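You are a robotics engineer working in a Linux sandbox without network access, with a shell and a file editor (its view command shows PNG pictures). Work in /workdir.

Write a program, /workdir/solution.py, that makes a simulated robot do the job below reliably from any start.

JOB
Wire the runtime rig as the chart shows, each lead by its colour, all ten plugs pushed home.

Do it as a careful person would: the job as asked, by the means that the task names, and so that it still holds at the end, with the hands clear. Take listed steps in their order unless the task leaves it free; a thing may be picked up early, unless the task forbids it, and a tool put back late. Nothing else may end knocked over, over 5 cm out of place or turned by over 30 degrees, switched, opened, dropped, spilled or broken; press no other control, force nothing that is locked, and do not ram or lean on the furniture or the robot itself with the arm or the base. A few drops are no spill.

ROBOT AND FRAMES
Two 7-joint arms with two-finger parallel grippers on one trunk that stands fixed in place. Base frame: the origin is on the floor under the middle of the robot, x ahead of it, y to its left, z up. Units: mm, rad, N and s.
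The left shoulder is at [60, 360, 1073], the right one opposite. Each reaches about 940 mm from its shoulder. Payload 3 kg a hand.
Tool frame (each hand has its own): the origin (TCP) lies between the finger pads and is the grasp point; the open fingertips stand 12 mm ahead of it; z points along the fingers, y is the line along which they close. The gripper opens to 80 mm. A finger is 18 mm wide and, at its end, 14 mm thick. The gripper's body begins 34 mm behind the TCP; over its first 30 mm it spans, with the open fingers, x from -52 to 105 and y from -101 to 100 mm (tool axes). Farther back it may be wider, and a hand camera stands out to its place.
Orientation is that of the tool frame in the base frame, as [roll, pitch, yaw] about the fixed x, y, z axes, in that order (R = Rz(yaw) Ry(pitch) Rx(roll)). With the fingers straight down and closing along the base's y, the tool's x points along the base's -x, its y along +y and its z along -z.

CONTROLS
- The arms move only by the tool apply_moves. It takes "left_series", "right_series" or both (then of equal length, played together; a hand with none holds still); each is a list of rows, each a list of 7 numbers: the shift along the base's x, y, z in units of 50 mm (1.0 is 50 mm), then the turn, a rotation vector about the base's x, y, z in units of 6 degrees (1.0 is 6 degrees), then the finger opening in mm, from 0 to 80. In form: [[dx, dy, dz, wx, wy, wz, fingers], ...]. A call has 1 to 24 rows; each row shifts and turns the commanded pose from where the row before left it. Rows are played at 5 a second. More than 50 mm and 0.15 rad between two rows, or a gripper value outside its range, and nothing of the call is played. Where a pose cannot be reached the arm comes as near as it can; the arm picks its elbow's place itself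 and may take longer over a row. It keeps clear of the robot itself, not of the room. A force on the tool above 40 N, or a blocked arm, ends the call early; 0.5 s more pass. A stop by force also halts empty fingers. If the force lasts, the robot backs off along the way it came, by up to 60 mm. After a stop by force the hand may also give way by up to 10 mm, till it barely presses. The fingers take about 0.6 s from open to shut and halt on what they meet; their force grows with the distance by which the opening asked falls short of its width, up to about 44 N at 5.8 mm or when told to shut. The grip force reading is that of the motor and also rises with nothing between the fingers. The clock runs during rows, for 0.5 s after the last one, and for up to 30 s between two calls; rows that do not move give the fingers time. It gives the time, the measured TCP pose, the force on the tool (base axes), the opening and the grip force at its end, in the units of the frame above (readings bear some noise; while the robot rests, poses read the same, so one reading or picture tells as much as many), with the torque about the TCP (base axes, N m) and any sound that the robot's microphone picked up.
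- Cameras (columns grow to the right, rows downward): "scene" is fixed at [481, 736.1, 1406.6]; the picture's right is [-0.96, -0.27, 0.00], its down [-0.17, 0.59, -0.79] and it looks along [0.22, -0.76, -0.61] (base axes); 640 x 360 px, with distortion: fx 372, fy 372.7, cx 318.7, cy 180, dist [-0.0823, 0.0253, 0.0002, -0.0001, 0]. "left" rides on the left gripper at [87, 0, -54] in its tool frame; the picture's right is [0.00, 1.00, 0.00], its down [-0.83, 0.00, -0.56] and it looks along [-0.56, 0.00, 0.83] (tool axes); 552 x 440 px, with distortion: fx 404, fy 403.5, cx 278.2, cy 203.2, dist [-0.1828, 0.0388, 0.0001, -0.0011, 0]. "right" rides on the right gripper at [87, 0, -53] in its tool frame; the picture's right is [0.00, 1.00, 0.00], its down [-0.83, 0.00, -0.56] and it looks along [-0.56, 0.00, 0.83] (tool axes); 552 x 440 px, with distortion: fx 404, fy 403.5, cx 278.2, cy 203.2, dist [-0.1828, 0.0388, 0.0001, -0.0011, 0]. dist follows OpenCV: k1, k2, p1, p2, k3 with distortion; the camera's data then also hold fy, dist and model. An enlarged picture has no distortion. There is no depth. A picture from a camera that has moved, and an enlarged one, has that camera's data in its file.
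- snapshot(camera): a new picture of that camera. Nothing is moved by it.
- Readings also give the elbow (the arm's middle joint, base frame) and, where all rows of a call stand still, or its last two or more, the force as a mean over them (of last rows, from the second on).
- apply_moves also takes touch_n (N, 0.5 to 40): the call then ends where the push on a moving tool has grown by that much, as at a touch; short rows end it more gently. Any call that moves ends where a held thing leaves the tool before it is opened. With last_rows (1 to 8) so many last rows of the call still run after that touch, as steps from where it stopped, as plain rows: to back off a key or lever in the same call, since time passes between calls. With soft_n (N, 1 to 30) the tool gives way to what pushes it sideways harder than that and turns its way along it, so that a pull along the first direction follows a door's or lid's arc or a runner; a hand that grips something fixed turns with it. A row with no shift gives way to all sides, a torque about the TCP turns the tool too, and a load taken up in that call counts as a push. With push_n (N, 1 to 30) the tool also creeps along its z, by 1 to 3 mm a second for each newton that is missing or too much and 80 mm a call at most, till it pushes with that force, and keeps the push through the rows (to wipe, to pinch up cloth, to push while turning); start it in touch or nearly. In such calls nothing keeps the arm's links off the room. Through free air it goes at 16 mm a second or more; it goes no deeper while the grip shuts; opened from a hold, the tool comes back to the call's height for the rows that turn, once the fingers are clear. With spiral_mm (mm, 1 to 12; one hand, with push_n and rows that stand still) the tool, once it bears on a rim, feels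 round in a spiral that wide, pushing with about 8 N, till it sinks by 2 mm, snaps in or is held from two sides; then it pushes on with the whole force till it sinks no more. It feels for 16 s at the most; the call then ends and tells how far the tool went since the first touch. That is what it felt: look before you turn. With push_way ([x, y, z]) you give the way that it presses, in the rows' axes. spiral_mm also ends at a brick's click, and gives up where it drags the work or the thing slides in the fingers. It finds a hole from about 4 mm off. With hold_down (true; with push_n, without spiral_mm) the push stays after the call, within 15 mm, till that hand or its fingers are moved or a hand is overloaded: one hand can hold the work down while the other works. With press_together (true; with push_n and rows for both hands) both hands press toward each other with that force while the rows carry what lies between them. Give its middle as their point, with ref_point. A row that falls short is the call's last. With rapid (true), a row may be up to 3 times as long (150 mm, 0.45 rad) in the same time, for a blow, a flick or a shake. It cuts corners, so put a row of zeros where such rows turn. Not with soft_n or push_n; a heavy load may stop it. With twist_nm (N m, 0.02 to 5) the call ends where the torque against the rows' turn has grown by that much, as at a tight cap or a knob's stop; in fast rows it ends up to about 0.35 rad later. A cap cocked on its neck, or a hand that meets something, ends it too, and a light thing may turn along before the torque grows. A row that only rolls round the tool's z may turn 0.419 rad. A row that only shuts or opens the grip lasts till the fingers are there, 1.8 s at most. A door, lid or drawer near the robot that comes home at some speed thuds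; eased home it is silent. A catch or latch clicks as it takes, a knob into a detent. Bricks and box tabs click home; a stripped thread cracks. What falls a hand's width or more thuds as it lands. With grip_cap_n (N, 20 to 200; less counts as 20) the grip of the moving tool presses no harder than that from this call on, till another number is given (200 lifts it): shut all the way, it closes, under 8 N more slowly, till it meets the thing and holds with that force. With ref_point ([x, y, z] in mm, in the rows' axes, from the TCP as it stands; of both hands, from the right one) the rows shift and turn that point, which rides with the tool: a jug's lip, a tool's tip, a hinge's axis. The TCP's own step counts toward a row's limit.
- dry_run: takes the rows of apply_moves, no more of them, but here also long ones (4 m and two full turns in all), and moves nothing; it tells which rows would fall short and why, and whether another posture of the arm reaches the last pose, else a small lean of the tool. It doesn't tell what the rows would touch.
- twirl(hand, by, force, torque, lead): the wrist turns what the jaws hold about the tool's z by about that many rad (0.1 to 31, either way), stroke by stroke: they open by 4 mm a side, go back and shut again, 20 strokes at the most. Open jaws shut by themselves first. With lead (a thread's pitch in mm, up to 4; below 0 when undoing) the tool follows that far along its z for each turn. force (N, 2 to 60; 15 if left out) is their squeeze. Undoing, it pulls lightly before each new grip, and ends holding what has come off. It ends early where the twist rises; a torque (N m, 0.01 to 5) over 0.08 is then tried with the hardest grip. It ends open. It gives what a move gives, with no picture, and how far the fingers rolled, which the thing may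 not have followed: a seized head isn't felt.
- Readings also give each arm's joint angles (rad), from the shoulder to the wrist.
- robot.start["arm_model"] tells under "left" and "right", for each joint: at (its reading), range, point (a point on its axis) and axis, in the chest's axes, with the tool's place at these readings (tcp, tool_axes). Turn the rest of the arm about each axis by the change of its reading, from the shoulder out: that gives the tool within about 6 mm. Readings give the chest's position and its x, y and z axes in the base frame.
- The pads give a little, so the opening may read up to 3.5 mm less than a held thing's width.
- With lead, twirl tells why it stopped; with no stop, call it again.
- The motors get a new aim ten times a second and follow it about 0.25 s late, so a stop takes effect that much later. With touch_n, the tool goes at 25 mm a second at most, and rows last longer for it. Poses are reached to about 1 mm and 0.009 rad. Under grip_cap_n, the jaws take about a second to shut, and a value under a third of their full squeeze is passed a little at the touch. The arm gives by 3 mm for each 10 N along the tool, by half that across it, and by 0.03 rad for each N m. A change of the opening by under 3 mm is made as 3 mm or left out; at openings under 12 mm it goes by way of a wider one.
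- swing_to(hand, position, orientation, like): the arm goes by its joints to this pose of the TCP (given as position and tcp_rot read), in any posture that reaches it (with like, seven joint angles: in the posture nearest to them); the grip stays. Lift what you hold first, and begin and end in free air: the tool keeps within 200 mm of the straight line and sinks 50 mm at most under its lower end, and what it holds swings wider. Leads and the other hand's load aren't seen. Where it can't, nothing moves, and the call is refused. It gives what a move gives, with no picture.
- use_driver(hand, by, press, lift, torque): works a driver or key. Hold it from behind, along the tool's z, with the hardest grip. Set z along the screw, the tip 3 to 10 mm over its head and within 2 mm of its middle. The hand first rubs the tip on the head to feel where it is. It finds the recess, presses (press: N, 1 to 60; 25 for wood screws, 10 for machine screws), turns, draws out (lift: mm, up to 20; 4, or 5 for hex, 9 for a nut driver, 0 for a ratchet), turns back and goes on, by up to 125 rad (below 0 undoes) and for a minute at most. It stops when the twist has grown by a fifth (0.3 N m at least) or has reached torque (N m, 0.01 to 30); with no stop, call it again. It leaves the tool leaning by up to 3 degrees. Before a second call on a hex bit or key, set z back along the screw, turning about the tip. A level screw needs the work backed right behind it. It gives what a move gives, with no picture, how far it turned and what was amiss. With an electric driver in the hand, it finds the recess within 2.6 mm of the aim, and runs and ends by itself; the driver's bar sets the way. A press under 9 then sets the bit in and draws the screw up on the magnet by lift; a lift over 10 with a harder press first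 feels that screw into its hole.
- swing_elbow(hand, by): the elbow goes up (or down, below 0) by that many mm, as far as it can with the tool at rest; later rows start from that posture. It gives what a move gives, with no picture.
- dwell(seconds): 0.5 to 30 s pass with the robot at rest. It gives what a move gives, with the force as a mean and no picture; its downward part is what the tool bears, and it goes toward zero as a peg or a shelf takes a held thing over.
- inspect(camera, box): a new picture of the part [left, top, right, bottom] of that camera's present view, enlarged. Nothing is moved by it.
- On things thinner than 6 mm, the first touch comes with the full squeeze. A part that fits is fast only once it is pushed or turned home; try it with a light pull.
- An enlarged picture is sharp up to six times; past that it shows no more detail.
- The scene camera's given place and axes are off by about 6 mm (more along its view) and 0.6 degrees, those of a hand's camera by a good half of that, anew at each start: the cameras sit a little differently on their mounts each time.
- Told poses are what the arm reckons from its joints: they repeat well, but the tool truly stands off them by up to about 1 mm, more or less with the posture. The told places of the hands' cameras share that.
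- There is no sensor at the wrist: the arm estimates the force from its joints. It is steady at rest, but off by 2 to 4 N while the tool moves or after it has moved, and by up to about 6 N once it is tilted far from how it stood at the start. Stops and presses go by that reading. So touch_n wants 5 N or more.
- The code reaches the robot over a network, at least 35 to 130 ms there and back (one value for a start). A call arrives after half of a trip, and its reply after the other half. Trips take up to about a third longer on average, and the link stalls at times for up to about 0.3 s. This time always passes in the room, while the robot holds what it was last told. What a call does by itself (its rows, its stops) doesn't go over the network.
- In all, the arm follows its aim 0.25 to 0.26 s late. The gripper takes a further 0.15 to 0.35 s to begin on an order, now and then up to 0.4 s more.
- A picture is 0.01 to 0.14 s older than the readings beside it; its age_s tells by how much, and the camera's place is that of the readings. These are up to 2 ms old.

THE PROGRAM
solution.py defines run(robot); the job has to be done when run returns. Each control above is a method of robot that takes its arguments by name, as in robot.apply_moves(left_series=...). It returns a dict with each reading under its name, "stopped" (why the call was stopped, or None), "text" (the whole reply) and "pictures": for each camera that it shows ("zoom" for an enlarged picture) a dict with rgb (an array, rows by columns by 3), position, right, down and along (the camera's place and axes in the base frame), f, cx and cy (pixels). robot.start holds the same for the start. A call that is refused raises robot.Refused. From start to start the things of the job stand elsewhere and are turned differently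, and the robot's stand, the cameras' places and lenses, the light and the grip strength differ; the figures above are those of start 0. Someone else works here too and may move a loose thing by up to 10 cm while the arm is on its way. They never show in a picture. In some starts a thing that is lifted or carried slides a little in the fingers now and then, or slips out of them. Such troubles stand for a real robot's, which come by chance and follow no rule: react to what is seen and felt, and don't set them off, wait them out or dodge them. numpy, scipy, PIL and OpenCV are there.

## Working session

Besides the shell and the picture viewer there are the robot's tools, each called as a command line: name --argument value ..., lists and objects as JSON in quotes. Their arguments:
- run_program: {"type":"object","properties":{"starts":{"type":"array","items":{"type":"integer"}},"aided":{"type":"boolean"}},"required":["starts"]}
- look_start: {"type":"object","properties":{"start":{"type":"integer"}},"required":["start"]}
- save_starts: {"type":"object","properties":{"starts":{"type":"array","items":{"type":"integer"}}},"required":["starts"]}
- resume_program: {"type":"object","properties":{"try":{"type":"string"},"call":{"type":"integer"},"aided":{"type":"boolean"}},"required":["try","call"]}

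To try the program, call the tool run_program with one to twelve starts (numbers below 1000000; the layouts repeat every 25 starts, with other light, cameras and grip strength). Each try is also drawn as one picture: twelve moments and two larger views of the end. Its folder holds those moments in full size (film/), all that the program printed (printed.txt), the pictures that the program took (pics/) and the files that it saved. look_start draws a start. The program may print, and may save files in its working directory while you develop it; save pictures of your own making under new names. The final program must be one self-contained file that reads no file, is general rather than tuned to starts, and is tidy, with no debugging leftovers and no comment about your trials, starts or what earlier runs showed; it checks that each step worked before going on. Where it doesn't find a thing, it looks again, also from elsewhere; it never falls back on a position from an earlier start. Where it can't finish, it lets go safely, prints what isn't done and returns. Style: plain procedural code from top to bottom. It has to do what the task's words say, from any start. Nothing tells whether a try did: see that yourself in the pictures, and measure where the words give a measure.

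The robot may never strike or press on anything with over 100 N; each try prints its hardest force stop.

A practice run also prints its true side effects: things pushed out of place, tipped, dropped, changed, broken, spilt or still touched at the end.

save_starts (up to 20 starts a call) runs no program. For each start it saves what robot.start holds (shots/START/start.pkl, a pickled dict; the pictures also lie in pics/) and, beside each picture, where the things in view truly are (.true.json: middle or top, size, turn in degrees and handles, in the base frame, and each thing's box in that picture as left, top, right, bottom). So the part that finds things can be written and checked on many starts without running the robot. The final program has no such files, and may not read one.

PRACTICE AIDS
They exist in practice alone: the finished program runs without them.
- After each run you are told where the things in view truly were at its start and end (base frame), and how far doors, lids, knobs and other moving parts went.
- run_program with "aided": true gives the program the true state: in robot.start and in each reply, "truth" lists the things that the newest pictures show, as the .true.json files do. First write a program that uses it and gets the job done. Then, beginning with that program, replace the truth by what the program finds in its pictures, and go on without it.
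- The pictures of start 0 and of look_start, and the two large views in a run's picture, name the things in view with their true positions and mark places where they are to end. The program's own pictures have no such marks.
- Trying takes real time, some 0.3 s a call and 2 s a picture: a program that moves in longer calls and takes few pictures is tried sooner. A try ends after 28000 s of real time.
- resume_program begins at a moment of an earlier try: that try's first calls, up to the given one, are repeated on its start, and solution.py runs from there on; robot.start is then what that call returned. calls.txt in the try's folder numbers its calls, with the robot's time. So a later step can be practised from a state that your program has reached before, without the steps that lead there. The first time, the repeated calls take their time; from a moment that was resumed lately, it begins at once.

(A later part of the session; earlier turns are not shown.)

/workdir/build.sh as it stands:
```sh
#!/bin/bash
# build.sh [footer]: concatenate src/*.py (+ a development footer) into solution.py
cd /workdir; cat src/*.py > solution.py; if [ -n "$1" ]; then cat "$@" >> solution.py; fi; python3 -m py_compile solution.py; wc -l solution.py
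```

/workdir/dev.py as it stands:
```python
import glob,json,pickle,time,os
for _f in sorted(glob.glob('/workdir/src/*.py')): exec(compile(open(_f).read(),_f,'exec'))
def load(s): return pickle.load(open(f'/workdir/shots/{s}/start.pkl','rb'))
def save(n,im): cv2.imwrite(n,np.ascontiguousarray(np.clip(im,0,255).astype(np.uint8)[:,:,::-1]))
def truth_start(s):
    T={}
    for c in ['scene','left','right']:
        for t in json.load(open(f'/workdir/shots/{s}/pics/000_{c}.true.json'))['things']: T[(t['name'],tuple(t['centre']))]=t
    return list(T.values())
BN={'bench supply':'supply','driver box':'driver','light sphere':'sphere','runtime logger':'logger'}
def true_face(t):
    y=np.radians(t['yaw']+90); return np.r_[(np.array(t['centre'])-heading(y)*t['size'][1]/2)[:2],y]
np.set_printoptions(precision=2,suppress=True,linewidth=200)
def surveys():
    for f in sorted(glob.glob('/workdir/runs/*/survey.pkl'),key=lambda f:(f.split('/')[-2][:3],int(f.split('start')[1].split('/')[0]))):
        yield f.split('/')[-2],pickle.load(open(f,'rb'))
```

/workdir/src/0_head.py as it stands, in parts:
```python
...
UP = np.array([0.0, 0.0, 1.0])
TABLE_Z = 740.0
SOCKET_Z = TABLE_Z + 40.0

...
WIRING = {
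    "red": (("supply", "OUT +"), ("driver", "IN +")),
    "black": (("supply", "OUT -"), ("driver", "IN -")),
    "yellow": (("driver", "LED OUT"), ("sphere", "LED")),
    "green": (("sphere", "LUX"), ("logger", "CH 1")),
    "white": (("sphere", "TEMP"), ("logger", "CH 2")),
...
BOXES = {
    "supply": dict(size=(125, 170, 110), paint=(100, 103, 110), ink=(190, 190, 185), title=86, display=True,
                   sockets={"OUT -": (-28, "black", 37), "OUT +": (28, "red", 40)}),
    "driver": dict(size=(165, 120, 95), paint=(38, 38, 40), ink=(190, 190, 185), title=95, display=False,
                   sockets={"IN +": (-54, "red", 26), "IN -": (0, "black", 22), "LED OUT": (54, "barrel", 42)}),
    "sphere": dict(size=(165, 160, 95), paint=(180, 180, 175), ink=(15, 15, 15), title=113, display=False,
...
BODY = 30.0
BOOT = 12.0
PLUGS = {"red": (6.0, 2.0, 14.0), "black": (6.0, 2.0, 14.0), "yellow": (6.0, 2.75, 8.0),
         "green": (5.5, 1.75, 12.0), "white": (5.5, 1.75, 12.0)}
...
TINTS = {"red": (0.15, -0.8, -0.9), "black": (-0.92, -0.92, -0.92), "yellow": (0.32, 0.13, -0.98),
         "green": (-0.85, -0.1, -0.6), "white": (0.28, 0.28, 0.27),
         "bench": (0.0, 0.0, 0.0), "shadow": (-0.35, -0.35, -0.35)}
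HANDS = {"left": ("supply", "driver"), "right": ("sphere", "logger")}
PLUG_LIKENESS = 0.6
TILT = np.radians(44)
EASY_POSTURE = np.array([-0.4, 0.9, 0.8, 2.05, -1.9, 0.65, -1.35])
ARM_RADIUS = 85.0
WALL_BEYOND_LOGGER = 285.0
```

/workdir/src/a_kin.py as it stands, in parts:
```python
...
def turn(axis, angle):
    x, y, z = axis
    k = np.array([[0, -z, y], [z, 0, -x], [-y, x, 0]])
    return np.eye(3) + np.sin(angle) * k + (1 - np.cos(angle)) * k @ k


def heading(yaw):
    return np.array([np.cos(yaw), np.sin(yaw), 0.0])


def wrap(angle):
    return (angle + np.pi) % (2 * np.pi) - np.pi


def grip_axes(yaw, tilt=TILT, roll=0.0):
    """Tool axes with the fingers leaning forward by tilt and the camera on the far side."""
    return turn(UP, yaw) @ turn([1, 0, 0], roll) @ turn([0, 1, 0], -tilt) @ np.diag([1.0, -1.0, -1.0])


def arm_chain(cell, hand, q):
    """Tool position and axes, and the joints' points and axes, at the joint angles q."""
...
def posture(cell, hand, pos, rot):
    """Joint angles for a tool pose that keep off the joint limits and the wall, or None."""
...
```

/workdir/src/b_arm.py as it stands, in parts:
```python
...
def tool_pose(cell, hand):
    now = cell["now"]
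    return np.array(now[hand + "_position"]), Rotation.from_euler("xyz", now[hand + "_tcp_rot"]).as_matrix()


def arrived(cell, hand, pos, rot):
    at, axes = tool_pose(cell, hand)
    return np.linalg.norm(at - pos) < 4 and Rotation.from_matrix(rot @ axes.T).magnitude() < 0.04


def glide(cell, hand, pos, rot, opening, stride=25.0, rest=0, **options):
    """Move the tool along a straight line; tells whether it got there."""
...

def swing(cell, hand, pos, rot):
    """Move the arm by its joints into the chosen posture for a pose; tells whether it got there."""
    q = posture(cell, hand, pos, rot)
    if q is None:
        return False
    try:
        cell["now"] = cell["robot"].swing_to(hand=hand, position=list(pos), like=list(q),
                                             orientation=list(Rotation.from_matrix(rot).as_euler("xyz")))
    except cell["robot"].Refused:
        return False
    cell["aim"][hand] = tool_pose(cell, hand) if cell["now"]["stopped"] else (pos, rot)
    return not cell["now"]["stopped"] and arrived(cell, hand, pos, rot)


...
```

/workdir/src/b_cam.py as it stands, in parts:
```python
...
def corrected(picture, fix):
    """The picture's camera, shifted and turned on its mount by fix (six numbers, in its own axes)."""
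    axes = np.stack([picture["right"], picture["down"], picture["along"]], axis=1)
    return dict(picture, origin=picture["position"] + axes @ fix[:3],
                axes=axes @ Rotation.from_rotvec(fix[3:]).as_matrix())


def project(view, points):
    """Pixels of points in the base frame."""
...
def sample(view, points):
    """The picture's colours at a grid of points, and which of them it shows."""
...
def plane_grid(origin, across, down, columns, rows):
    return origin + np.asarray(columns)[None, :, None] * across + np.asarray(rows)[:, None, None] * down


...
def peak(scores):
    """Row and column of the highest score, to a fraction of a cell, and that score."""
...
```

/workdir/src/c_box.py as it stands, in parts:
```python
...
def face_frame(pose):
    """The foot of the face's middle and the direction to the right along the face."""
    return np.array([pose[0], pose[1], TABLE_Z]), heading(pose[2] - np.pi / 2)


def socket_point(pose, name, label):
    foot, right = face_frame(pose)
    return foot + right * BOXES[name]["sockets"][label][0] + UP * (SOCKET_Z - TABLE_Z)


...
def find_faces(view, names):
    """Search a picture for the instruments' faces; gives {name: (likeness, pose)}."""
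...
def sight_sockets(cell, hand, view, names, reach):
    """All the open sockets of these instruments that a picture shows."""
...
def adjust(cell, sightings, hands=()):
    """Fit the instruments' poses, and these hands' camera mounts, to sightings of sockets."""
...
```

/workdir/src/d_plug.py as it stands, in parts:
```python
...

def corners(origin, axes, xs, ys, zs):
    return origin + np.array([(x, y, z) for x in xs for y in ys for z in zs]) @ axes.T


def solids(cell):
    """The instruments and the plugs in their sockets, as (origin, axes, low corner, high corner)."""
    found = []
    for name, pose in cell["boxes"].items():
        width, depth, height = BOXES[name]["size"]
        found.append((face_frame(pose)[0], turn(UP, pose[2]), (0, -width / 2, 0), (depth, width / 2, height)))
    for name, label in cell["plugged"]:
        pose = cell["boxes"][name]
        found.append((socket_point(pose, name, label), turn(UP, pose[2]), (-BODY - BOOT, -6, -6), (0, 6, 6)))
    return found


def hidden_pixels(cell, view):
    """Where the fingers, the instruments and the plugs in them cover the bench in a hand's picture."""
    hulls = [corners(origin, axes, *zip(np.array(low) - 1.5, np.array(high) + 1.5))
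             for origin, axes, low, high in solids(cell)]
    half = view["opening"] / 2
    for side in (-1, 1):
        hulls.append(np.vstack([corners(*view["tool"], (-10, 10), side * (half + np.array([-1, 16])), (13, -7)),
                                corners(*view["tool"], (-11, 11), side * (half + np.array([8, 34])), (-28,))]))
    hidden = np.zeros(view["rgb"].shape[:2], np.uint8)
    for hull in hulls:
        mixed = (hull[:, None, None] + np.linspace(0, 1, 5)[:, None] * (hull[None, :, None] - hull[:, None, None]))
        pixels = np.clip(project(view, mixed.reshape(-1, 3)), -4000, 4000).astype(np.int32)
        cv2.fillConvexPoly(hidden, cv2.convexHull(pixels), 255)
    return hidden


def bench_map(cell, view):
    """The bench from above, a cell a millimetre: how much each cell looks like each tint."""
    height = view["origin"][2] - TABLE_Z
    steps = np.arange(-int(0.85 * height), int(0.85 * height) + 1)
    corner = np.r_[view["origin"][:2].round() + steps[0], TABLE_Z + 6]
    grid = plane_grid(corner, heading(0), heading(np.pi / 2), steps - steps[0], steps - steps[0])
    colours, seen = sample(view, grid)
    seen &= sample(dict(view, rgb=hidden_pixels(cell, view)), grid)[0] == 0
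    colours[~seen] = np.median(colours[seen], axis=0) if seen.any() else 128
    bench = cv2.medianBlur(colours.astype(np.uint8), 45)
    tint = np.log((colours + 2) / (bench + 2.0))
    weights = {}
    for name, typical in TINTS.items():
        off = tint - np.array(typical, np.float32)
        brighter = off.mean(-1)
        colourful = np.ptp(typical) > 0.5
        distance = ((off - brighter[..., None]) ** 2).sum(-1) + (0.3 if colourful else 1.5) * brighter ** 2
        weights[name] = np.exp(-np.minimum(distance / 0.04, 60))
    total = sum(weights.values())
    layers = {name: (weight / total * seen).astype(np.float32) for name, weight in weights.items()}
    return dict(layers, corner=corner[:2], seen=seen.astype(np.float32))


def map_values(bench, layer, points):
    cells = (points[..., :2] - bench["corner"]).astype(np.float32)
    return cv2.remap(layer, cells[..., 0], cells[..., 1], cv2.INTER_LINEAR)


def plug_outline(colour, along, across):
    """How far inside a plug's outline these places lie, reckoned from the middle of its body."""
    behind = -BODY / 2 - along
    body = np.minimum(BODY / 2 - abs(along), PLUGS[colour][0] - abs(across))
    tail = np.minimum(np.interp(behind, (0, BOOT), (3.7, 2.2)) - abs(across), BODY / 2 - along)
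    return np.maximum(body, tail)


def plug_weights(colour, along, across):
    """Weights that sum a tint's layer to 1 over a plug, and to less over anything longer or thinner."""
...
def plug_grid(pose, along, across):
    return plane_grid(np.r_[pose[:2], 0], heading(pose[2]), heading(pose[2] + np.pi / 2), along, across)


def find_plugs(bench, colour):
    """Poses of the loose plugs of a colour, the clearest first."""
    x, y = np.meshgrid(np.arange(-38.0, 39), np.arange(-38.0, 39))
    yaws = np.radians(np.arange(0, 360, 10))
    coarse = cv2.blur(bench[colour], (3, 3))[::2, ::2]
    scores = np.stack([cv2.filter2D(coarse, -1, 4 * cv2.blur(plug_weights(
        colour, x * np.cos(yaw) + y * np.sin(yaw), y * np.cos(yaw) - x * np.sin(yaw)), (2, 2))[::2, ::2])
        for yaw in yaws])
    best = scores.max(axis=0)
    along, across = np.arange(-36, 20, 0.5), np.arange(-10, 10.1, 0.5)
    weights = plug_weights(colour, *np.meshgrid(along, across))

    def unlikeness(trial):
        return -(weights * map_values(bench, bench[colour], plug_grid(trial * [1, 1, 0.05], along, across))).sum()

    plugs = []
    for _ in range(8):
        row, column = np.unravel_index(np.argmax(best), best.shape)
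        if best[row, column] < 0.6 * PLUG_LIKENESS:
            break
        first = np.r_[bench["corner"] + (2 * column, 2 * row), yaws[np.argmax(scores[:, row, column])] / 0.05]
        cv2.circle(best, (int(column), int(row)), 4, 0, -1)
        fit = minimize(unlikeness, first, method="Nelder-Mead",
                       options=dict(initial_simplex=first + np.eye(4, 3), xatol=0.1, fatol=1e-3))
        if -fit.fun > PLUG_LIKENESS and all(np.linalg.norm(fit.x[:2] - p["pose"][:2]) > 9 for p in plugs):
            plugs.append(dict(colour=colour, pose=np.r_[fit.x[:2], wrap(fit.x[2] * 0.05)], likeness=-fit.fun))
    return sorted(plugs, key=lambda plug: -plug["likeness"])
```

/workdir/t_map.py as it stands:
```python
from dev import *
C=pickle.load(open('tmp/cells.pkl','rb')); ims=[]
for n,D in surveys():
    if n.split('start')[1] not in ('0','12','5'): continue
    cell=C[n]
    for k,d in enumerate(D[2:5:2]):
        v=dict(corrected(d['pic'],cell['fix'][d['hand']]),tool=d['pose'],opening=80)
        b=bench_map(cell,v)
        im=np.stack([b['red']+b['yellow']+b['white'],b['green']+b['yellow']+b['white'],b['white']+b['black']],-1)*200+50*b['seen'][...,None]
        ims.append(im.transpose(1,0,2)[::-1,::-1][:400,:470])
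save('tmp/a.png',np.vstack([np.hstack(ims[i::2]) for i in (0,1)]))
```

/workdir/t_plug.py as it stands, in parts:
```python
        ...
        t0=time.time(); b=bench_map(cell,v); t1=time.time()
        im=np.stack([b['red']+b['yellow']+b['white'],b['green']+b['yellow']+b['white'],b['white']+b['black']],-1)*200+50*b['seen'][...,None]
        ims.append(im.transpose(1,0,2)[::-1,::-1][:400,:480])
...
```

View /workdir/tmp/a.png

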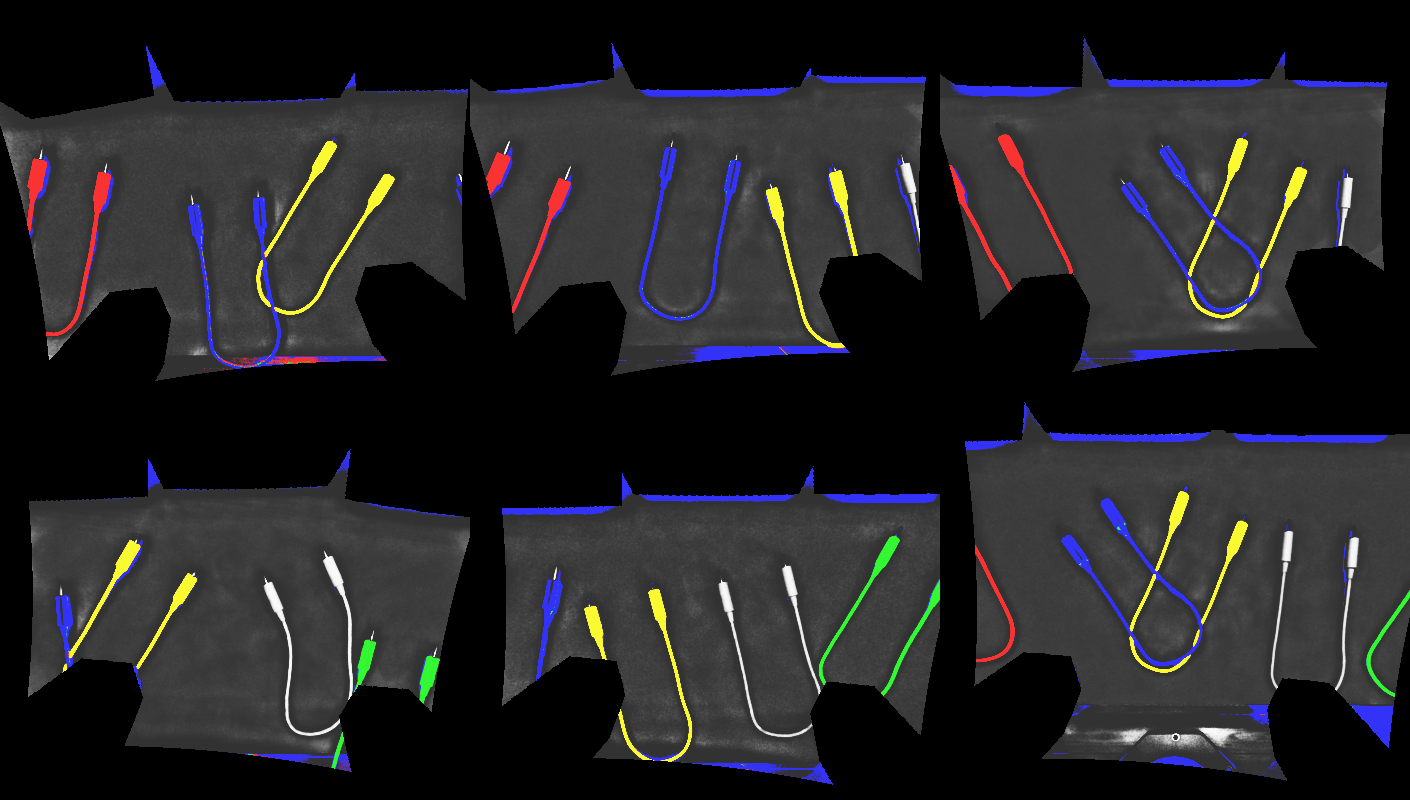

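```bash
cd /workdir; python3 - <<'E'
s=open('src/d_plug.py').read()
s=s.replace('''    colours[~seen] = np.median(colours[seen], axis=0) if seen.any() else 128
    bench = cv2.medianBlur(colours.astype(np.uint8), 45)
    tint = np.log((colours + 2) / (bench + 2.0))
''','''    usual = np.median(colours[seen], axis=0) if seen.any() else np.full(3, 128.0)
    colours[~seen] = usual
    bench = cv2.medianBlur(colours.astype(np.uint8), 45)
    tint = np.log((colours + 2) / (bench + 2.0))
    unusual = np.log((bench + 2.0) / (usual + 2))
    beyond = cv2.dilate(((np.ptp(unusual, axis=-1) > 0.25) | (unusual.mean(-1) < -0.6)).astype(np.uint8), np.ones((9, 9)))
''')
s=s.replace('''    return dict(layers, corner=corner[:2], seen=seen.astype(np.float32))''','''    layers["black"] *= np.clip(tint.mean(-1) / TINTS["black"][0], 0, 1)
    return dict(layers, corner=corner[:2], unknown=(~seen | (beyond > 0)).astype(np.float32))''')
a=s.index('def find_plugs')
s=s[:a]+'''def find_plugs(bench, colour):
    """Poses of the loose plugs of a colour, the clearest first."""
    layers = bench[colour], np.maximum(bench[colour], 0.7 * bench["unknown"])
    coarse = [cv2.blur(layer, (3, 3))[::2, ::2] for layer in layers]
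    x, y = np.meshgrid(np.arange(-38.0, 39), np.arange(-38.0, 39))
    yaws, scores = np.radians(np.arange(0, 360, 12)), []
    for yaw in yaws:
        weights = plug_weights(colour, x * np.cos(yaw) + y * np.sin(yaw), y * np.cos(yaw) - x * np.sin(yaw))
        weights = 4 * cv2.blur(weights, (2, 2))[::2, ::2]
        scores.append(cv2.filter2D(coarse[0], -1, weights.clip(0)) + cv2.filter2D(coarse[1], -1, weights.clip(None, 0)))
    best, best_yaw = np.max(scores, axis=0), yaws[np.argmax(scores, axis=0)]
    along, across = np.arange(-36, 20, 0.5), np.arange(-10, 10.1, 0.5)
    weights = plug_weights(colour, *np.meshgrid(along, across))

    def unlikeness(trial):
        points = plug_grid(trial * [1, 1, 0.05], along, across)
        return -(weights * np.where(weights > 0, *[map_values(bench, layer, points) for layer in layers])).sum()

    plugs = []
    for _ in range(5):
        row, column = np.unravel_index(np.argmax(best), best.shape)
        if best[row, column] < 0.65 * PLUG_LIKENESS:
            break
        cv2.circle(best, (int(column), int(row)), 6, 0, -1)
        starts = [np.r_[bench["corner"] + (2 * column, 2 * row), (best_yaw[row, column] + flip) / 0.05]
                  for flip in (0, np.pi)]
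        fits = [minimize(unlikeness, first, method="Nelder-Mead",
                         options=dict(initial_simplex=first + np.eye(4, 3), xatol=0.1, fatol=1e-3)) for first in starts]
        fit, reverse = sorted(fits, key=lambda found: found.fun)
        if -fit.fun > PLUG_LIKENESS and reverse.fun - fit.fun > 0.08 \\
                and all(np.linalg.norm(fit.x[:2] - plug["pose"][:2]) > 9 for plug in plugs):
            plugs.append(dict(colour=colour, pose=np.r_[fit.x[:2], wrap(fit.x[2] * 0.05)], likeness=-fit.fun))
    return sorted(plugs, key=lambda plug: -plug["likeness"])


'''
open('src/d_plug.py','w').write(s)
E
sed -i "s/+50\*b\['seen'\]\[...,None\]/+50*(1-b['unknown'][...,None])/" t_plug.py t_map.py; python3 t_plug.py
```

```text
red 43 [-0.66  0.39  0.42  0.84] [0.77 0.85 0.57 0.09] [0.59 0.6  0.61 0.69 0.72 0.74 0.76 0.77] 
   false [(0.63, '2', 0, [614.9, 239.0, -3.0])]
black 38 [-0.35  0.09 -0.07  0.72] [0.57 0.96 0.64 0.1 ] [0.41 0.54 0.54 0.58 0.59 0.6  0.6  0.62] 
   false [(0.52, '12', 1, [649.8, 37.2, -2.6]), (0.45, '5', 1, [640.0, 167.3, -0.2]), (0.41, '13', 2, [657.5, 67.0, 0.0]), (0.41, '12', 1, [613.7, 74.6, -2.5])]
yellow 45 [-0.01  0.38 -0.09  0.85] [0.81 0.9  0.55 0.05] [0.68 0.75 0.76 0.77 0.78 0.79 0.8  0.8 ] 
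   false [(0.44, '2', 0, [599.0, 83.1, 2.5])]
green 41 [-0.93  0.34 -0.22  0.85] [0.85 0.92 0.5  0.06] [0.69 0.7  0.73 0.73 0.77 0.77 0.79 0.79] 
   false []
white 48 [0.35 0.46 0.17 0.75] [0.81 0.94 0.9  0.06] [0.55 0.64 0.65 0.66 0.66 0.67 0.69 0.7 ] 
   false [(0.6, '10', 3, [539.4, -61.9, -3.0])]
0.4173576831817627 12.316077947616577
```

```bash
cd /workdir
python3 - <<'E'
s=open('src/b_arm.py').read()
a=s.index('def swing'); 
s=s[:a]+'''def corners(origin, axes, xs, ys, zs):
    return origin + np.stack(np.meshgrid(xs, ys, zs), axis=-1).reshape(-1, 3) @ axes.T


def hand_points(opening):
    """Points that fill the fingers, the gripper's body and its camera, in the tool frame."""
    half = opening / 2
    parts = [((-20, 20), (-101, 101), (-60, -34)), ((-30, 30), (-101, 101), (-95, -62)),
             ((-54, -30), (-18, 18), (-84, -47)), ((80, 104), (-14, 14), (-66, -54)), ((90, 113), (-14, 14), (-84, -68))]
    for side in (-1, 1):
        parts += [((-9, 9), (side * half, side * (half + 14)), (-6, 12)),
                  ((-10, 10), (side * (half + 8), side * (half + 27)), (-34, -20))]
    return np.vstack([corners(0, np.eye(3), *[np.linspace(a, b, int(abs(b - a) / 13) + 2) for a, b in part])
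                      for part in parts])


def solids(cell):
    """The instruments and the plugs in their sockets, as (origin, axes, low corner, high corner)."""
    found = []
    for name, pose in cell["boxes"].items():
        width, depth, height = BOXES[name]["size"]
        found.append((face_frame(pose)[0], turn(UP, pose[2]), (0, -width / 2, 0), (depth, width / 2, height)))
    for name, label in cell["plugged"]:
        pose = cell["boxes"][name]
        found.append((socket_point(pose, name, label), turn(UP, pose[2]), (-BODY - BOOT, -6, -6), (0, 6, 6)))
    return found


def clearance(cell, points):
    """The least distance from these points to an instrument, a plug in its socket or the wall."""
    least = points[:, 1].min() - cell["wall"]
    for origin, axes, low, high in solids(cell):
        local = (points - origin) @ axes
        least = min(least, np.linalg.norm(local - np.clip(local, low, high), axis=1).min())
    if "sphere" in cell["boxes"]:
        pose = cell["boxes"]["sphere"]
        dome = face_frame(pose)[0] + heading(pose[2]) * BOXES["sphere"]["size"][1] / 2 + UP * BOXES["sphere"]["size"][2]
        least = min(least, np.linalg.norm(points - dome, axis=1).min() - DOME_RADIUS)
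    return least


def swing_is_clear(cell, hand, q_from, q_to, shape):
    """Whether the hand keeps off everything while the joints go from one posture to the other."""
    gaps = []
    for share in np.linspace(0, 1, 12):
        pos, rot = arm_chain(cell, hand, q_from + share * (q_to - q_from))[:2]
        points = pos + shape @ rot.T
        gaps.append(min(clearance(cell, points), points[:, 2].min() - TABLE_Z - 6))
    return min(gaps) >= min(12, gaps[0] - 1, gaps[-1] - 1)


def travel(cell, hand, pos, rot, load=np.zeros((0, 3))):
    """Swing the arm through free air to a pose, over the top where the straight way is not clear."""
    shape = np.vstack([hand_points(cell["now"][hand + "_gripper_width"]), load])
    here, axes = tool_pose(cell, hand)
    for height in (0, 830, 860, 900, 980):
        route = [(np.r_[p[:2], height], r) for p, r in ((here, axes), (pos, rot)) if p[2] < height - 5] + [(pos, rot)]
        postures = [np.array(cell["now"][hand + "_joint angles"])] + [posture(cell, hand, *stop) for stop in route]
        if all(q is not None for q in postures) and all(
                swing_is_clear(cell, hand, a, b, shape) for a, b in zip(postures, postures[1:])):
            break
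    else:
        log("travel: no route", hand, pos)  #D
        return False
    for (place, axes), q in zip(route, postures[1:]):
        try:
            cell["now"] = cell["robot"].swing_to(hand=hand, position=list(place), like=list(q),
                                                 orientation=list(Rotation.from_matrix(axes).as_euler("xyz")))
        except cell["robot"].Refused as refusal:
            log("travel refused", hand, place, refusal)  #D
            return False
        cell["aim"][hand] = tool_pose(cell, hand) if cell["now"]["stopped"] else (place, axes)
        if cell["now"]["stopped"] or not arrived(cell, hand, place, axes):
            log("travel failed", hand, place, tool_pose(cell, hand)[0], cell["now"]["stopped"])  #D
            return False
    return True


def set_fingers(cell, hand, opening):
    glide(cell, hand, *cell["aim"][hand], opening, rest=2)
    return cell["now"][hand + "_gripper_width"]


def park(cell, hand):
    side = 1 if hand == "left" else -1
    place = np.array([520, max(400 * side, cell["wall"] + 200), 1010])
    return np.linalg.norm(tool_pose(cell, hand)[0] - place) < 30 or travel(cell, hand, place, grip_axes(0.3 * side, 0.5))


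def make_room(cell, hand):
    """Park the other hand."""
    return park(cell, "right" if hand == "left" else "left")


def look(cell, hand, around=None):
    """A picture from a hand's camera; enlarged to the given points, if any."""
    if around is None:
        picture = cell["robot"].snapshot(camera=hand)["pictures"][hand]
    else:
        pixels = project(around[0], around[1])
        box = np.clip(np.r_[pixels.min(axis=0), pixels.max(axis=0)], 0, np.tile(around[0]["rgb"].shape[1::-1], 2))
        picture = cell["robot"].inspect(camera=hand, box=box.astype(int).tolist())["pictures"]["zoom"]
    return dict(corrected(picture, cell["fix"][hand]), tool=tool_pose(cell, hand),
                opening=cell["now"][hand + "_gripper_width"])


def new_cell(robot):
    """All that the program knows of the robot and the rig."""
    arms = {hand: {key: np.array(value, float) for key, value in robot.start["arm_model"][hand].items()}
            for hand in HANDS}
    for model in arms.values():
        model["axis"] /= np.linalg.norm(model["axis"], axis=1)[:, None]
    cell = dict(robot=robot, now=robot.start, arms=arms, chest=np.array(robot.start["chest position"]),
                wall=-np.inf, boxes={}, plugged={}, last_seen={}, fix={hand: np.zeros(6) for hand in HANDS})
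    cell["aim"] = {hand: tool_pose(cell, hand) for hand in HANDS}
    return cell


'''
open('src/b_arm.py','w').write(s)
s=open('src/d_plug.py').read()
a=s.index('def corners'); b=s.index('def hidden_pixels')
s=s[:a]+s[b:]
open('src/d_plug.py','w').write(s)
s=open('src/0_head.py').read()
s=s.replace('ARM_RADIUS = 85.0','DOME_RADIUS = 60.0\nARM_RADIUS = 85.0').replace('PLUG_LIKENESS = 0.6','PLUG_LIKENESS = 0.52\nFACE_LIKENESS = 0.7\nOPENING = 26.0\nHOVER = 45.0\nCARRY_Z = 815.0\nSTAND_OFF = 40.0')
s=s.replace('SOCKET_Z = TABLE_Z + 40.0','SOCKET_Z = TABLE_Z + 40.5')
open('src/0_head.py','w').write(s)
E
cat > src/e_survey.py <<'E'
# ---------------------------------------------------------------- survey

def overview(cell, hand, y, nearer=0.0):
    """Bring a hand high over the bench at y and take a picture."""
    face = min(cell["boxes"].values(), key=lambda pose: abs(pose[1] - y))
    place = np.array([face[0] - 210 + nearer, max(y, cell["wall"] + 230), 950])
    if make_room(cell, hand) and travel(cell, hand, place, grip_axes(0.1 if hand == "left" else -0.1)):
        return look(cell, hand)
    return None


def survey(cell):
    """Find the four instruments, and from their sockets how the hands' cameras really sit."""
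    views = []
    for hand, names in HANDS.items():
        side = 1 if hand == "left" else -1
        axes = turn([0, 1, 0], -0.25) @ np.diag([-1.0, 1.0, -1.0])
        for x, y in ((500, 190), (560, 270), (560, 130), (460, 300), (620, 200)):
            missing = [name for name in names if name not in cell["boxes"]]
            if missing and glide(cell, hand, np.array([x, side * y - 25.0, 1030]), axes, 80, stride=40):
                views.append((hand, look(cell, hand)))
                faces = find_faces(views[-1][1], missing)
                log("faces", faces)  #D
                cell["boxes"].update({name: pose for name, (score, pose) in faces.items() if score > FACE_LIKENESS})
    if len(cell["boxes"]) < len(BOXES):
        return False
    cell["wall"] = cell["boxes"]["logger"][1] - WALL_BEYOND_LOGGER
    for hand in ("right", "left"):
        for name in HANDS[hand]:
            views.append((hand, overview(cell, hand, cell["boxes"][name][1], nearer=25)))
    for reach in (18, 5):
        sightings = [s for hand, view in views if view is not None
                     for s in sight_sockets(cell, hand, corrected(view, cell["fix"][hand]), BOXES, reach)]
        if len(sightings) < 12:
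            return False
        misfit = adjust(cell, sightings, list(HANDS))
    log("calibrated", len(sightings), misfit.max(), cell["fix"], cell["boxes"])  #D
    for hand, view in views[-4:]:
        if view is not None:
            bench = bench_map(cell, corrected(view, cell["fix"][hand]))
            for colour in WIRING:
                if colour not in cell["last_seen"] and bench[colour].sum() > 1500:
                    plugs = find_plugs(bench, colour)
                    if len(plugs) == 2:
                        cell["last_seen"][colour] = np.mean([plug["pose"][1] for plug in plugs])
    return np.median(misfit) < 1.5


def open_sockets(cell, colour):
    return [socket for socket in WIRING[colour] if socket not in cell["plugged"]]


def socket_place(cell, socket):
    return socket_point(cell["boxes"][socket[0]], *socket)


def nearer_hand(y):
    return "left" if y > 0 else "right"


def seek(cell, colour):
    """Look for a lead's loose plugs: where they were seen last, then along the whole bench."""
    middle = np.mean([socket_place(cell, socket)[1] for socket in WIRING[colour]])
    first = cell["last_seen"].get(colour, middle)
    right_end, left_end = cell["boxes"]["logger"][1] - 60, cell["boxes"]["supply"][1] + 90
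    plugs = []
    for shift, nearer in ((0, 0), (110, 40), (-110, 40), (0, -70), (250, 0), (-250, 0), (420, 0), (-420, 0)):
        y = float(np.clip(first + shift, right_end, left_end))
        view = overview(cell, nearer_hand(y), y, nearer)
        if view is None:
            continue
        bench = bench_map(cell, view)
        for plug in find_plugs(bench, colour):
            if all(np.linalg.norm(plug["pose"][:2] - other["pose"][:2]) > 9 for other in plugs):
                plugs.append(dict(plug, bench=bench))
        log("seek", colour, round(y), [(p["pose"] * [1, 1, 57.3], round(p["likeness"], 2)) for p in plugs], true_plugs(colour))  #D
        if len(plugs) >= len(open_sockets(cell, colour)) or (plugs and shift < 0):
            break
    return sorted(plugs, key=lambda plug: -plug["likeness"])[:len(open_sockets(cell, colour))]


E
cat > src/f_grip.py <<'E'
# ---------------------------------------------------------------- taking a plug
# A grip has a hand, the fingers' tilt, how far behind the plug's shoulder the TCP lies (back),
# the hand's turn against the plug (skew) and the opening on the way down.

def grip_height(tilt):
    """The TCP's height at which the fingertips just clear the bench."""
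    return TABLE_Z + 1.2 + 12 * np.cos(tilt) + 9 * np.sin(tilt)


def grasp_pose(pose, grip):
    place = np.r_[pose[:2], grip_height(grip["tilt"])] + heading(pose[2]) * (BODY / 2 - grip["back"])
    return place, grip_axes(pose[2] + grip["skew"], grip["tilt"])


def expected_shoulder(colour, grip):
    """Where the held plug's shoulder should lie from the TCP: ahead, to the left, up."""
    return np.array([grip["back"], 0, TABLE_Z + PLUGS[colour][0] - grip_height(grip["tilt"])])


def home_pose(point, yaw, grip, shoulder):
    """The tool's pose that puts the held plug's shoulder on a socket."""
    frame = turn(UP, yaw) @ turn([1, 0, 0], grip["roll"])
    return point - frame @ shoulder, grip_axes(yaw, grip["tilt"], grip["roll"])


def hand_gap(cell, pos, rot, opening):
    return clearance(cell, pos + hand_points(opening) @ rot.T)


def clutter(plug, pose, grip):
    """The area of other things, in square millimetres, where the fingertips come down and close."""
    bench, colour = plug["bench"], plug["colour"]
    place, _ = grasp_pose(pose, grip)
    reach = 5 if grip["tilt"] > 0.3 else 10
    half = grip["opening"] / 2 + 15
    along, across = np.arange(-reach, reach + 1.0), np.arange(-half, half + 0.5)
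    points = plug_grid(np.r_[place[:2], pose[2] + grip["skew"]], along + 2 * (grip["tilt"] > 0.3), across)
    local = (points - np.r_[plug["pose"][:2], 0]) @ turn(UP, plug["pose"][2])
    other = plug_outline(colour, local[..., 0], local[..., 1]) < -1.5
    things = sum(map_values(bench, bench[name], points) * (0.6 if name == "black" else 1) for name in WIRING)
    return float((things * other).sum())


def reachable(cell, hand, poses):
    return all(posture(cell, hand, pos, rot) is not None for pos, rot in poses)


def plan_grip(cell, plug, socket, hands=HANDS):
    """The best grip that both takes the plug from the bench and fits at the socket, or None."""
    point, yaw = socket_place(cell, socket), cell["boxes"][socket[0]][2]
    options = []
    for tilt, back in [(t, b) for t in np.radians((44, 38, 32)) for b in (23, 26, 20)]:
        fits = []
        for roll in np.radians((0, 7, -7, 14, -14)):
            grip = dict(tilt=tilt, back=back, roll=roll)
            gap = hand_gap(cell, *home_pose(point, yaw, grip, expected_shoulder(plug["colour"], grip)), OPENING)
            fits.append((6 * abs(roll) + max(0, 5 - gap) + 99 * (gap < 1.5), roll))
        cost, roll = min(fits)
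        cost += 8 * (TILT - tilt) + 0.15 * abs(back - 23)
        for skew, opening in [(s, o) for s in np.radians((0, 10, -10, 20, -20)) for o in (OPENING, 20, 34)]:
            if opening < 19 + 20 * abs(skew):
                continue
            grip = dict(tilt=tilt, back=back, roll=roll, skew=skew, opening=opening)
            gap = hand_gap(cell, *grasp_pose(plug["pose"], grip), opening)
            extra = 8 * abs(skew) + 0.05 * abs(opening - OPENING) + 0.3 * max(0, 10 - gap) + 99 * (gap < 4)
            extra += 0.08 * clutter(plug, plug["pose"], grip)
            for hand in hands:
                far = max(0, -(1 if hand == "left" else -1) * (point[1] + plug["pose"][1]) / 2) / 40
                options.append(dict(grip, hand=hand, cost=cost + extra + far))
    tested = {}
    for grip in sorted(options, key=lambda option: option["cost"]):
        key = (grip["hand"], grip["tilt"], grip["skew"])
        if grip["cost"] < 50 and key not in tested:
            pos, rot = grasp_pose(plug["pose"], grip)
            home, axes = home_pose(point, yaw, grip, expected_shoulder(plug["colour"], grip))
            tested[key] = reachable(cell, grip["hand"], [(pos, rot), (pos + UP * 60, rot), (home, axes),
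                                                         (home - heading(yaw) * 55 + UP * 25, axes)])
            if tested[key]:
                return grip
    return None


def holds_plug(cell, hand, colour):
    return -3.0 < cell["now"][hand + "_gripper_width"] - 2 * PLUGS[colour][0] < 0.5


def let_go(cell, hand):
    """Open the fingers and draw them back and up."""
    set_fingers(cell, hand, 20)
    pos, rot = cell["aim"][hand]
    glide(cell, hand, pos + UP * 30 - rot[:, 2] * 25, rot, OPENING)


def pick(cell, plug, grip):
    """Take a plug from the bench after a last close look; tells whether it is held."""
    hand, colour = grip["hand"], plug["colour"]
    pos, rot = grasp_pose(plug["pose"], grip)
    if not make_room(cell, hand):
        return False
    set_fingers(cell, hand, 40)
    if not travel(cell, hand, pos + UP * HOVER, rot):
        return False
    close = find_plugs(bench_map(cell, look(cell, hand)), colour)
    log("close", [(p["pose"] * [1, 1, 57.3], round(p["likeness"], 2)) for p in close], true_plugs(colour))  #D
    close = [p for p in close if np.linalg.norm(p["pose"][:2] - plug["pose"][:2]) < 8
             and abs(wrap(p["pose"][2] - plug["pose"][2])) < 0.2]
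    if not close:
        return False
    pos, rot = grasp_pose(close[0]["pose"], grip)
    glide(cell, hand, pos + UP * 18, rot, grip["opening"], rest=1)
    glide(cell, hand, pos, rot, grip["opening"], stride=6, touch_n=8)
    log("down", tool_pose(cell, hand)[0] - pos, cell["now"][hand + "_force"], cell["now"]["stopped"])  #D
    if tool_pose(cell, hand)[0][2] < pos[2] + 2.5:
        set_fingers(cell, hand, 0)
        log("shut", cell["now"][hand + "_gripper_width"], cell["now"][hand + "_force"])  #D
        if holds_plug(cell, hand, colour):
            glide(cell, hand, np.r_[pos[:2], CARRY_Z], rot, 0, stride=15)
            if holds_plug(cell, hand, colour):
                return True
    let_go(cell, hand)
    return False


E
cat > src/g_insert.py <<'E'
# ---------------------------------------------------------------- plugging in

def edge(profile, places, low, high):
    """Where between low and high a line of colours changes most, and how much."""
    smooth = cv2.GaussianBlur(profile[None], (0, 0), 1.5)[0]
    change = np.linalg.norm(np.gradient(smooth, axis=0), axis=1) * ((places > low) & (places < high))
    _, index, strength = peak(change[None])
    return np.interp(index, np.arange(len(places)), places), strength


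def measure_shoulder(cell, view, colour, grip):
    """Where the held plug's shoulder lies from the TCP; its height follows from its apparent width."""
    radius, pin_radius, _ = PLUGS[colour]
    expected = expected_shoulder(colour, grip)
    pos, rot = view["tool"]
    frame = rot @ grip_axes(0, grip["tilt"]).T
    base = pos + frame[:, 2] * expected[2]
    zoom = look(cell, grip["hand"], (view, corners(base, frame, (8, 42), (-16, 16), (0,))))
    along, across = np.arange(10, 38, 0.05), np.arange(-10, 10, 0.05)
    patch = sample(zoom, plane_grid(base, frame[:, 1], frame[:, 0], across, along))[0]
    strips = (abs(across) > pin_radius + 0.9) & (abs(across) < radius - 0.9)
    ahead, _ = edge(patch[:, strips].mean(axis=1), along, 12, 36)
    profile = patch[(along > max(ahead - 8, 16.5)) & (along < max(ahead - 0.8, 17))].mean(axis=0)
    right, _ = edge(profile, across, -radius - 2, -radius + 1.5)
    left, _ = edge(profile, across, radius - 1.5, radius + 2)
    apparent = base + frame[:, 0] * ahead + frame[:, 1] * (left + right) / 2
    shoulder = zoom["origin"] + (apparent - zoom["origin"]) * 2.003 * radius / (left - right)
    log("shoulder", (shoulder - pos) @ frame, "expected", expected, "true", [(np.r_[p[:3]] + heading(np.radians(p[3])) * (21 - PLUGS[colour][2] / 2) - pos) @ frame for p in true_plugs(colour, True) if p[2] > 760])  #D
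    keep("hand", colour=colour, zoom=zoom, grip=grip)  #D
    return (shoulder - pos) @ frame


def locate_socket(cell, hand, view, socket):
    """Refit an instrument's pose to a close picture; gives the socket's place in it, or None."""
    name, label = socket
    sightings = sight_sockets(cell, hand, view, [name], 12)
    if not any(s["label"] == label for s in sightings):
        return None
    adjust(cell, sightings)
    target = next(s for s in sightings if s["label"] == label)
    fit = least_squares(lambda xy: project(view, np.r_[xy, SOCKET_Z]) - target["pixel"], socket_place(cell, socket)[:2])
    return np.r_[fit.x, SOCKET_Z]


def push_home(cell, hand, home, rot, way, pin):
    """Push in short steps until the plug snaps in; tells whether it did."""
    idle = np.array(cell["now"][hand + "_force"])
    searched = False
    for _ in range(30):
        glide(cell, hand, cell["aim"][hand][0] + way * 2.0, cell["aim"][hand][1], 0)
        depth = (tool_pose(cell, hand)[0] - home) @ way + pin
        force = (idle - cell["now"][hand + "_force"]) @ way
        log(f"   push {depth:.1f} F {force:.1f}", np.array(cell["now"][hand + "_force"]) - idle, tool_pose(cell, hand)[0] - home, "snap" in cell["now"]["text"], cell["now"]["stopped"])  #D
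        if "snap" in cell["now"]["text"]:
            return True
        if cell["now"]["stopped"] or force > 34 or depth > pin + 14:
            return False
        if force > 12 and depth < 2.5 and not searched:
            searched = True
            cell["now"] = cell["robot"].apply_moves(**{hand + "_series": [[0] * 7] * 2}, push_n=12, spiral_mm=5,
                                                    push_way=list(way))
            cell["aim"][hand] = tool_pose(cell, hand)
            log("   spiral", tool_pose(cell, hand)[0] - home, cell["now"]["text"].split("\n")[-3:])  #D
            if "snap" in cell["now"]["text"]:
                return True
    return False


def held_points(grip):
    """Points along a held plug, in the tool frame."""
    return np.array([(ahead, 0, -14) for ahead in range(0, 45, 8)]) @ grip_axes(0, grip["tilt"])


def insert(cell, colour, socket, grip):
    """Carry the held plug to its socket and push it home; tells whether it snapped in."""
    hand, pin = grip["hand"], PLUGS[colour][2]
    shoulder = expected_shoulder(colour, grip)
    for attempt in range(3):
        yaw = cell["boxes"][socket[0]][2]
        home, rot = home_pose(socket_place(cell, socket), yaw, grip, shoulder)
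        before = home - heading(yaw) * (pin + STAND_OFF)
        if attempt == 0 and not travel(cell, hand, np.r_[before[:2], CARRY_Z], rot, held_points(grip)):
            return False
        if not glide(cell, hand, before, rot, 0, stride=15) or not holds_plug(cell, hand, colour):
            return False
        view = look(cell, hand)
        keep("socket", view=view, socket=socket, pose=cell["boxes"][socket[0]])  #D
        shoulder = measure_shoulder(cell, view, colour, grip)
        point = locate_socket(cell, hand, view, socket)
        log("socket", socket, point, cell["boxes"][socket[0]] * [1, 1, 57.3], true_box(socket[0]), cell["now"][hand + "_joint angles"])  #D
        if point is None:
            return False
        yaw = cell["boxes"][socket[0]][2]
        home, rot = home_pose(point, yaw, grip, shoulder)
        mouth = home - heading(yaw) * (pin + 3)
        glide(cell, hand, mouth, rot, 0, stride=12)
        glide(cell, hand, 2 * mouth - tool_pose(cell, hand)[0], rot, 0)
        if push_home(cell, hand, home, rot, heading(yaw), pin):
            return True
        glide(cell, hand, cell["aim"][hand][0] - heading(yaw) * (pin + 8), cell["aim"][hand][1], 0, stride=8)
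    return False


E
cat > src/h_main.py <<'E'
# ---------------------------------------------------------------- the job

def choose(cell, colour, plugs):
    """Pairs of plug and socket, the one that disturbs the lead's other end least first."""
    sockets = open_sockets(cell, colour)
    if len(plugs) == 1:
        return [(plugs[0], min(sockets, key=lambda socket: abs(socket_place(cell, socket)[1] - plugs[0]["pose"][1])))]
    left, right = sorted(plugs, key=lambda plug: -plug["pose"][1])
    spreads = (socket_place(cell, sockets[0])[1] - right["pose"][1], left["pose"][1] - socket_place(cell, sockets[1])[1])
    costs = [max(spread - 80, 3 * (80 - spread)) for spread in spreads]
    pairs = [(left, sockets[0]), (right, sockets[1])]
    return pairs if costs[0] < costs[1] else pairs[::-1]


def put_down(cell, grip):
    pos, rot = tool_pose(cell, grip["hand"])
    glide(cell, grip["hand"], np.r_[pos[:2], grip_height(grip["tilt"]) + 2], rot, 0, stride=10, touch_n=8)
    let_go(cell, grip["hand"])


def wire_one(cell, colour):
    plugs = seek(cell, colour)
    if not plugs:
        return False
    for plug, socket in choose(cell, colour, plugs):
        grip = plan_grip(cell, plug, socket)
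        log("plan", colour, socket, plug["pose"] * [1, 1, 57.3], grip and {k: v if isinstance(v, str) else round(float(v), 2) for k, v in grip.items()})  #D
        if grip is not None:
            break
    else:
        return False
    if not pick(cell, plug, grip):
        return False
    cell["last_seen"][colour] = np.mean([other["pose"][1] for other in plugs if other is not plug] or [plug["pose"][1]])
    if insert(cell, colour, socket, grip):
        let_go(cell, grip["hand"])
        cell["plugged"][socket] = colour
        log("PLUGGED", colour, socket, cell["now"]["time"])  #D
        return True
    put_down(cell, grip)
    return False


def run(robot):
    cell = new_cell(robot)
    if not survey(cell):
        print("Nothing is wired: the instruments were not found.")
        return
    for colour in ("red", "black", "yellow", "white", "green"):
        for _ in range(4):
            if open_sockets(cell, colour):
                wire_one(cell, colour)
    for hand in HANDS:
        park(cell, hand)
    for colour in WIRING:
        for name, label in open_sockets(cell, colour):
            print(f"Not done: the {colour} lead is not plugged into {label} on the {name}.")
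E
cat > foot/dev.py <<'E'


# ---- development aids
import pickle as _pk
np.set_printoptions(precision=1, suppress=True, linewidth=250)
_D = dict(truth=[], kept=[], log=open("log.txt", "w"), calls=0)
def log(*a):
    print(f"[{_D['calls']}]", *a, file=_D["log"], flush=True)
def keep(tag, **k):
    _D["kept"].append(dict(k, tag=tag, truth=_D["truth"], call=_D["calls"]))
def true_plugs(colour, raw=False):
    T = [t for t in _D["truth"] if t["name"] == colour + " plug"]
    if raw:
        return [np.r_[t["centre"], (t["yaw"] + 270) % 360 - 180, t["tilt"]] for t in T]
    return [np.r_[np.array(t["centre"]) + heading(np.radians(t["yaw"] + 90)) * (6 - PLUGS[colour][2] / 2), (t["yaw"] + 270) % 360 - 180, t["tilt"]] for t in T]
def true_box(name):
    return [np.r_[(np.array(t["centre"]) - heading(np.radians(t["yaw"] + 90)) * t["size"][1] / 2)[:2], t["yaw"] + 90] for t in _D["truth"]
            if t["name"] == dict(supply="bench supply", driver="driver box", sphere="light sphere", logger="runtime logger")[name]]
class _Spy:
    def __init__(s, r): s._r = r; s.start = r.start; s.Refused = r.Refused
    def __getattr__(s, n):
        def f(**k):
            _D["calls"] += 1
            r = getattr(s._r, n)(**k)
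            if r.get("pictures"): _D["truth"] = r.get("truth") or []
            if r.get("stopped") and "touch_n" not in k: log("!! STOP", n, r["stopped"])
            for l in r["text"].split("\n"):
                if l.startswith("heard") and "snap" not in l: log("!!", l)
            return r
        return f
_run = run
def run(robot):
    try:
        _run(_Spy(robot))
    finally:
        def slim(o):
            if isinstance(o, dict): return {k: slim(v) for k, v in o.items() if k != "robot"}
            return o
        _pk.dump([slim(k) for k in _D["kept"]], open("kept.pkl", "wb"))
E
sed -i 's/print(f"\[{_D\[.calls.\]}\]", \*a,/print(f"[{_D['"'"'calls'"'"']}]", *[str(x).replace("array","").replace("np.float64","") for x in a],/' foot/dev.py
./build.sh foot/dev.py
```

```text
956 solution.py
```

run_program --starts '[5]' --aided true

```text
start 5: the program ran to its end; ended at 463 s after 307 calls; force stops 1, the hardest at 40 N; side effects: none; picture: runs/011_start5/film.png
truly, at the start (base frame, mm): black lead middle [546.0, 151.0, 743.0]; black plug middle [649.0, 163.0, 746.0], turned -102.0 degrees; black plug middle [636.0, 99.0, 746.0], turned -102.0 degrees; red lead middle [540.0, 340.0, 743.0]; red plug middle [644.0, 333.0, 746.0], turned -113.0 degrees; red plug middle [619.0, 272.0, 746.0], turned -113.0 degrees; yellow lead middle [522.0, 0.0, 743.0]; yellow plug middle [606.0, 56.0, 746.0], turned -75.0 degrees; yellow plug middle [622.0, -8.0, 746.0], turned -75.0 degrees; green lead middle [577.0, -222.0, 743.0]; green plug middle [678.0, -240.0, 746.0], turned -119.0 degrees; green plug middle [645.0, -298.0, 746.0], turned -119.0 degrees; white lead middle [546.0, -131.0, 743.0]; white plug middle [632.0, -76.0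, 746.0], turned -76.0 degrees; white plug middle [648.0, -140.0, 746.0], turned -76.0 degrees; runtime logger middle [800.0, -232.0, 795.0], turned -90.0 degrees
truly, at the end (base frame, mm): black lead middle [558.0, 133.0, 743.0]; black plug middle [652.0, 165.0, 746.0], turned -92.0 degrees; black plug middle [660.0, 112.0, 746.0], turned -85.0 degrees; red lead middle [606.0, 204.0, 754.0]; red plug middle [645.0, 323.0, 746.0], turned -40.0 degrees; red plug middle [725.0, 166.0, 782.0], turned -89.0 degrees; yellow lead middle [632.0, 22.0, 761.0]; yellow plug middle [725.0, 58.0, 781.0], turned -90.0 degrees; yellow plug middle [725.0, -13.0, 781.0], turned -90.0 degrees; green lead middle [634.0, -162.0, 754.0]; green plug middle [726.0, -67.0, 782.0], turned -90.0 degrees; green plug middle [673.0, -309.0, 746.0], turned -157.0 degrees; white lead middle [639.0, -187.0, 758.0]; white plug middle [727.0, -121.0, 782.0], turned -90.0 degrees; white plug middle [726.0, -260.0, 782.0], turned -91.0 degrees; runtime logger middle [800.0, -232.0, 795.0], turned -90.0 degrees
Not done: the red lead is not plugged into OUT + on the supply.
Not done: the black lead is not plugged into OUT - on the supply.
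Not done: the black lead is not plugged into IN - on the driver.
Not done: the green lead is not plugged into CH 1 on the logger.
```

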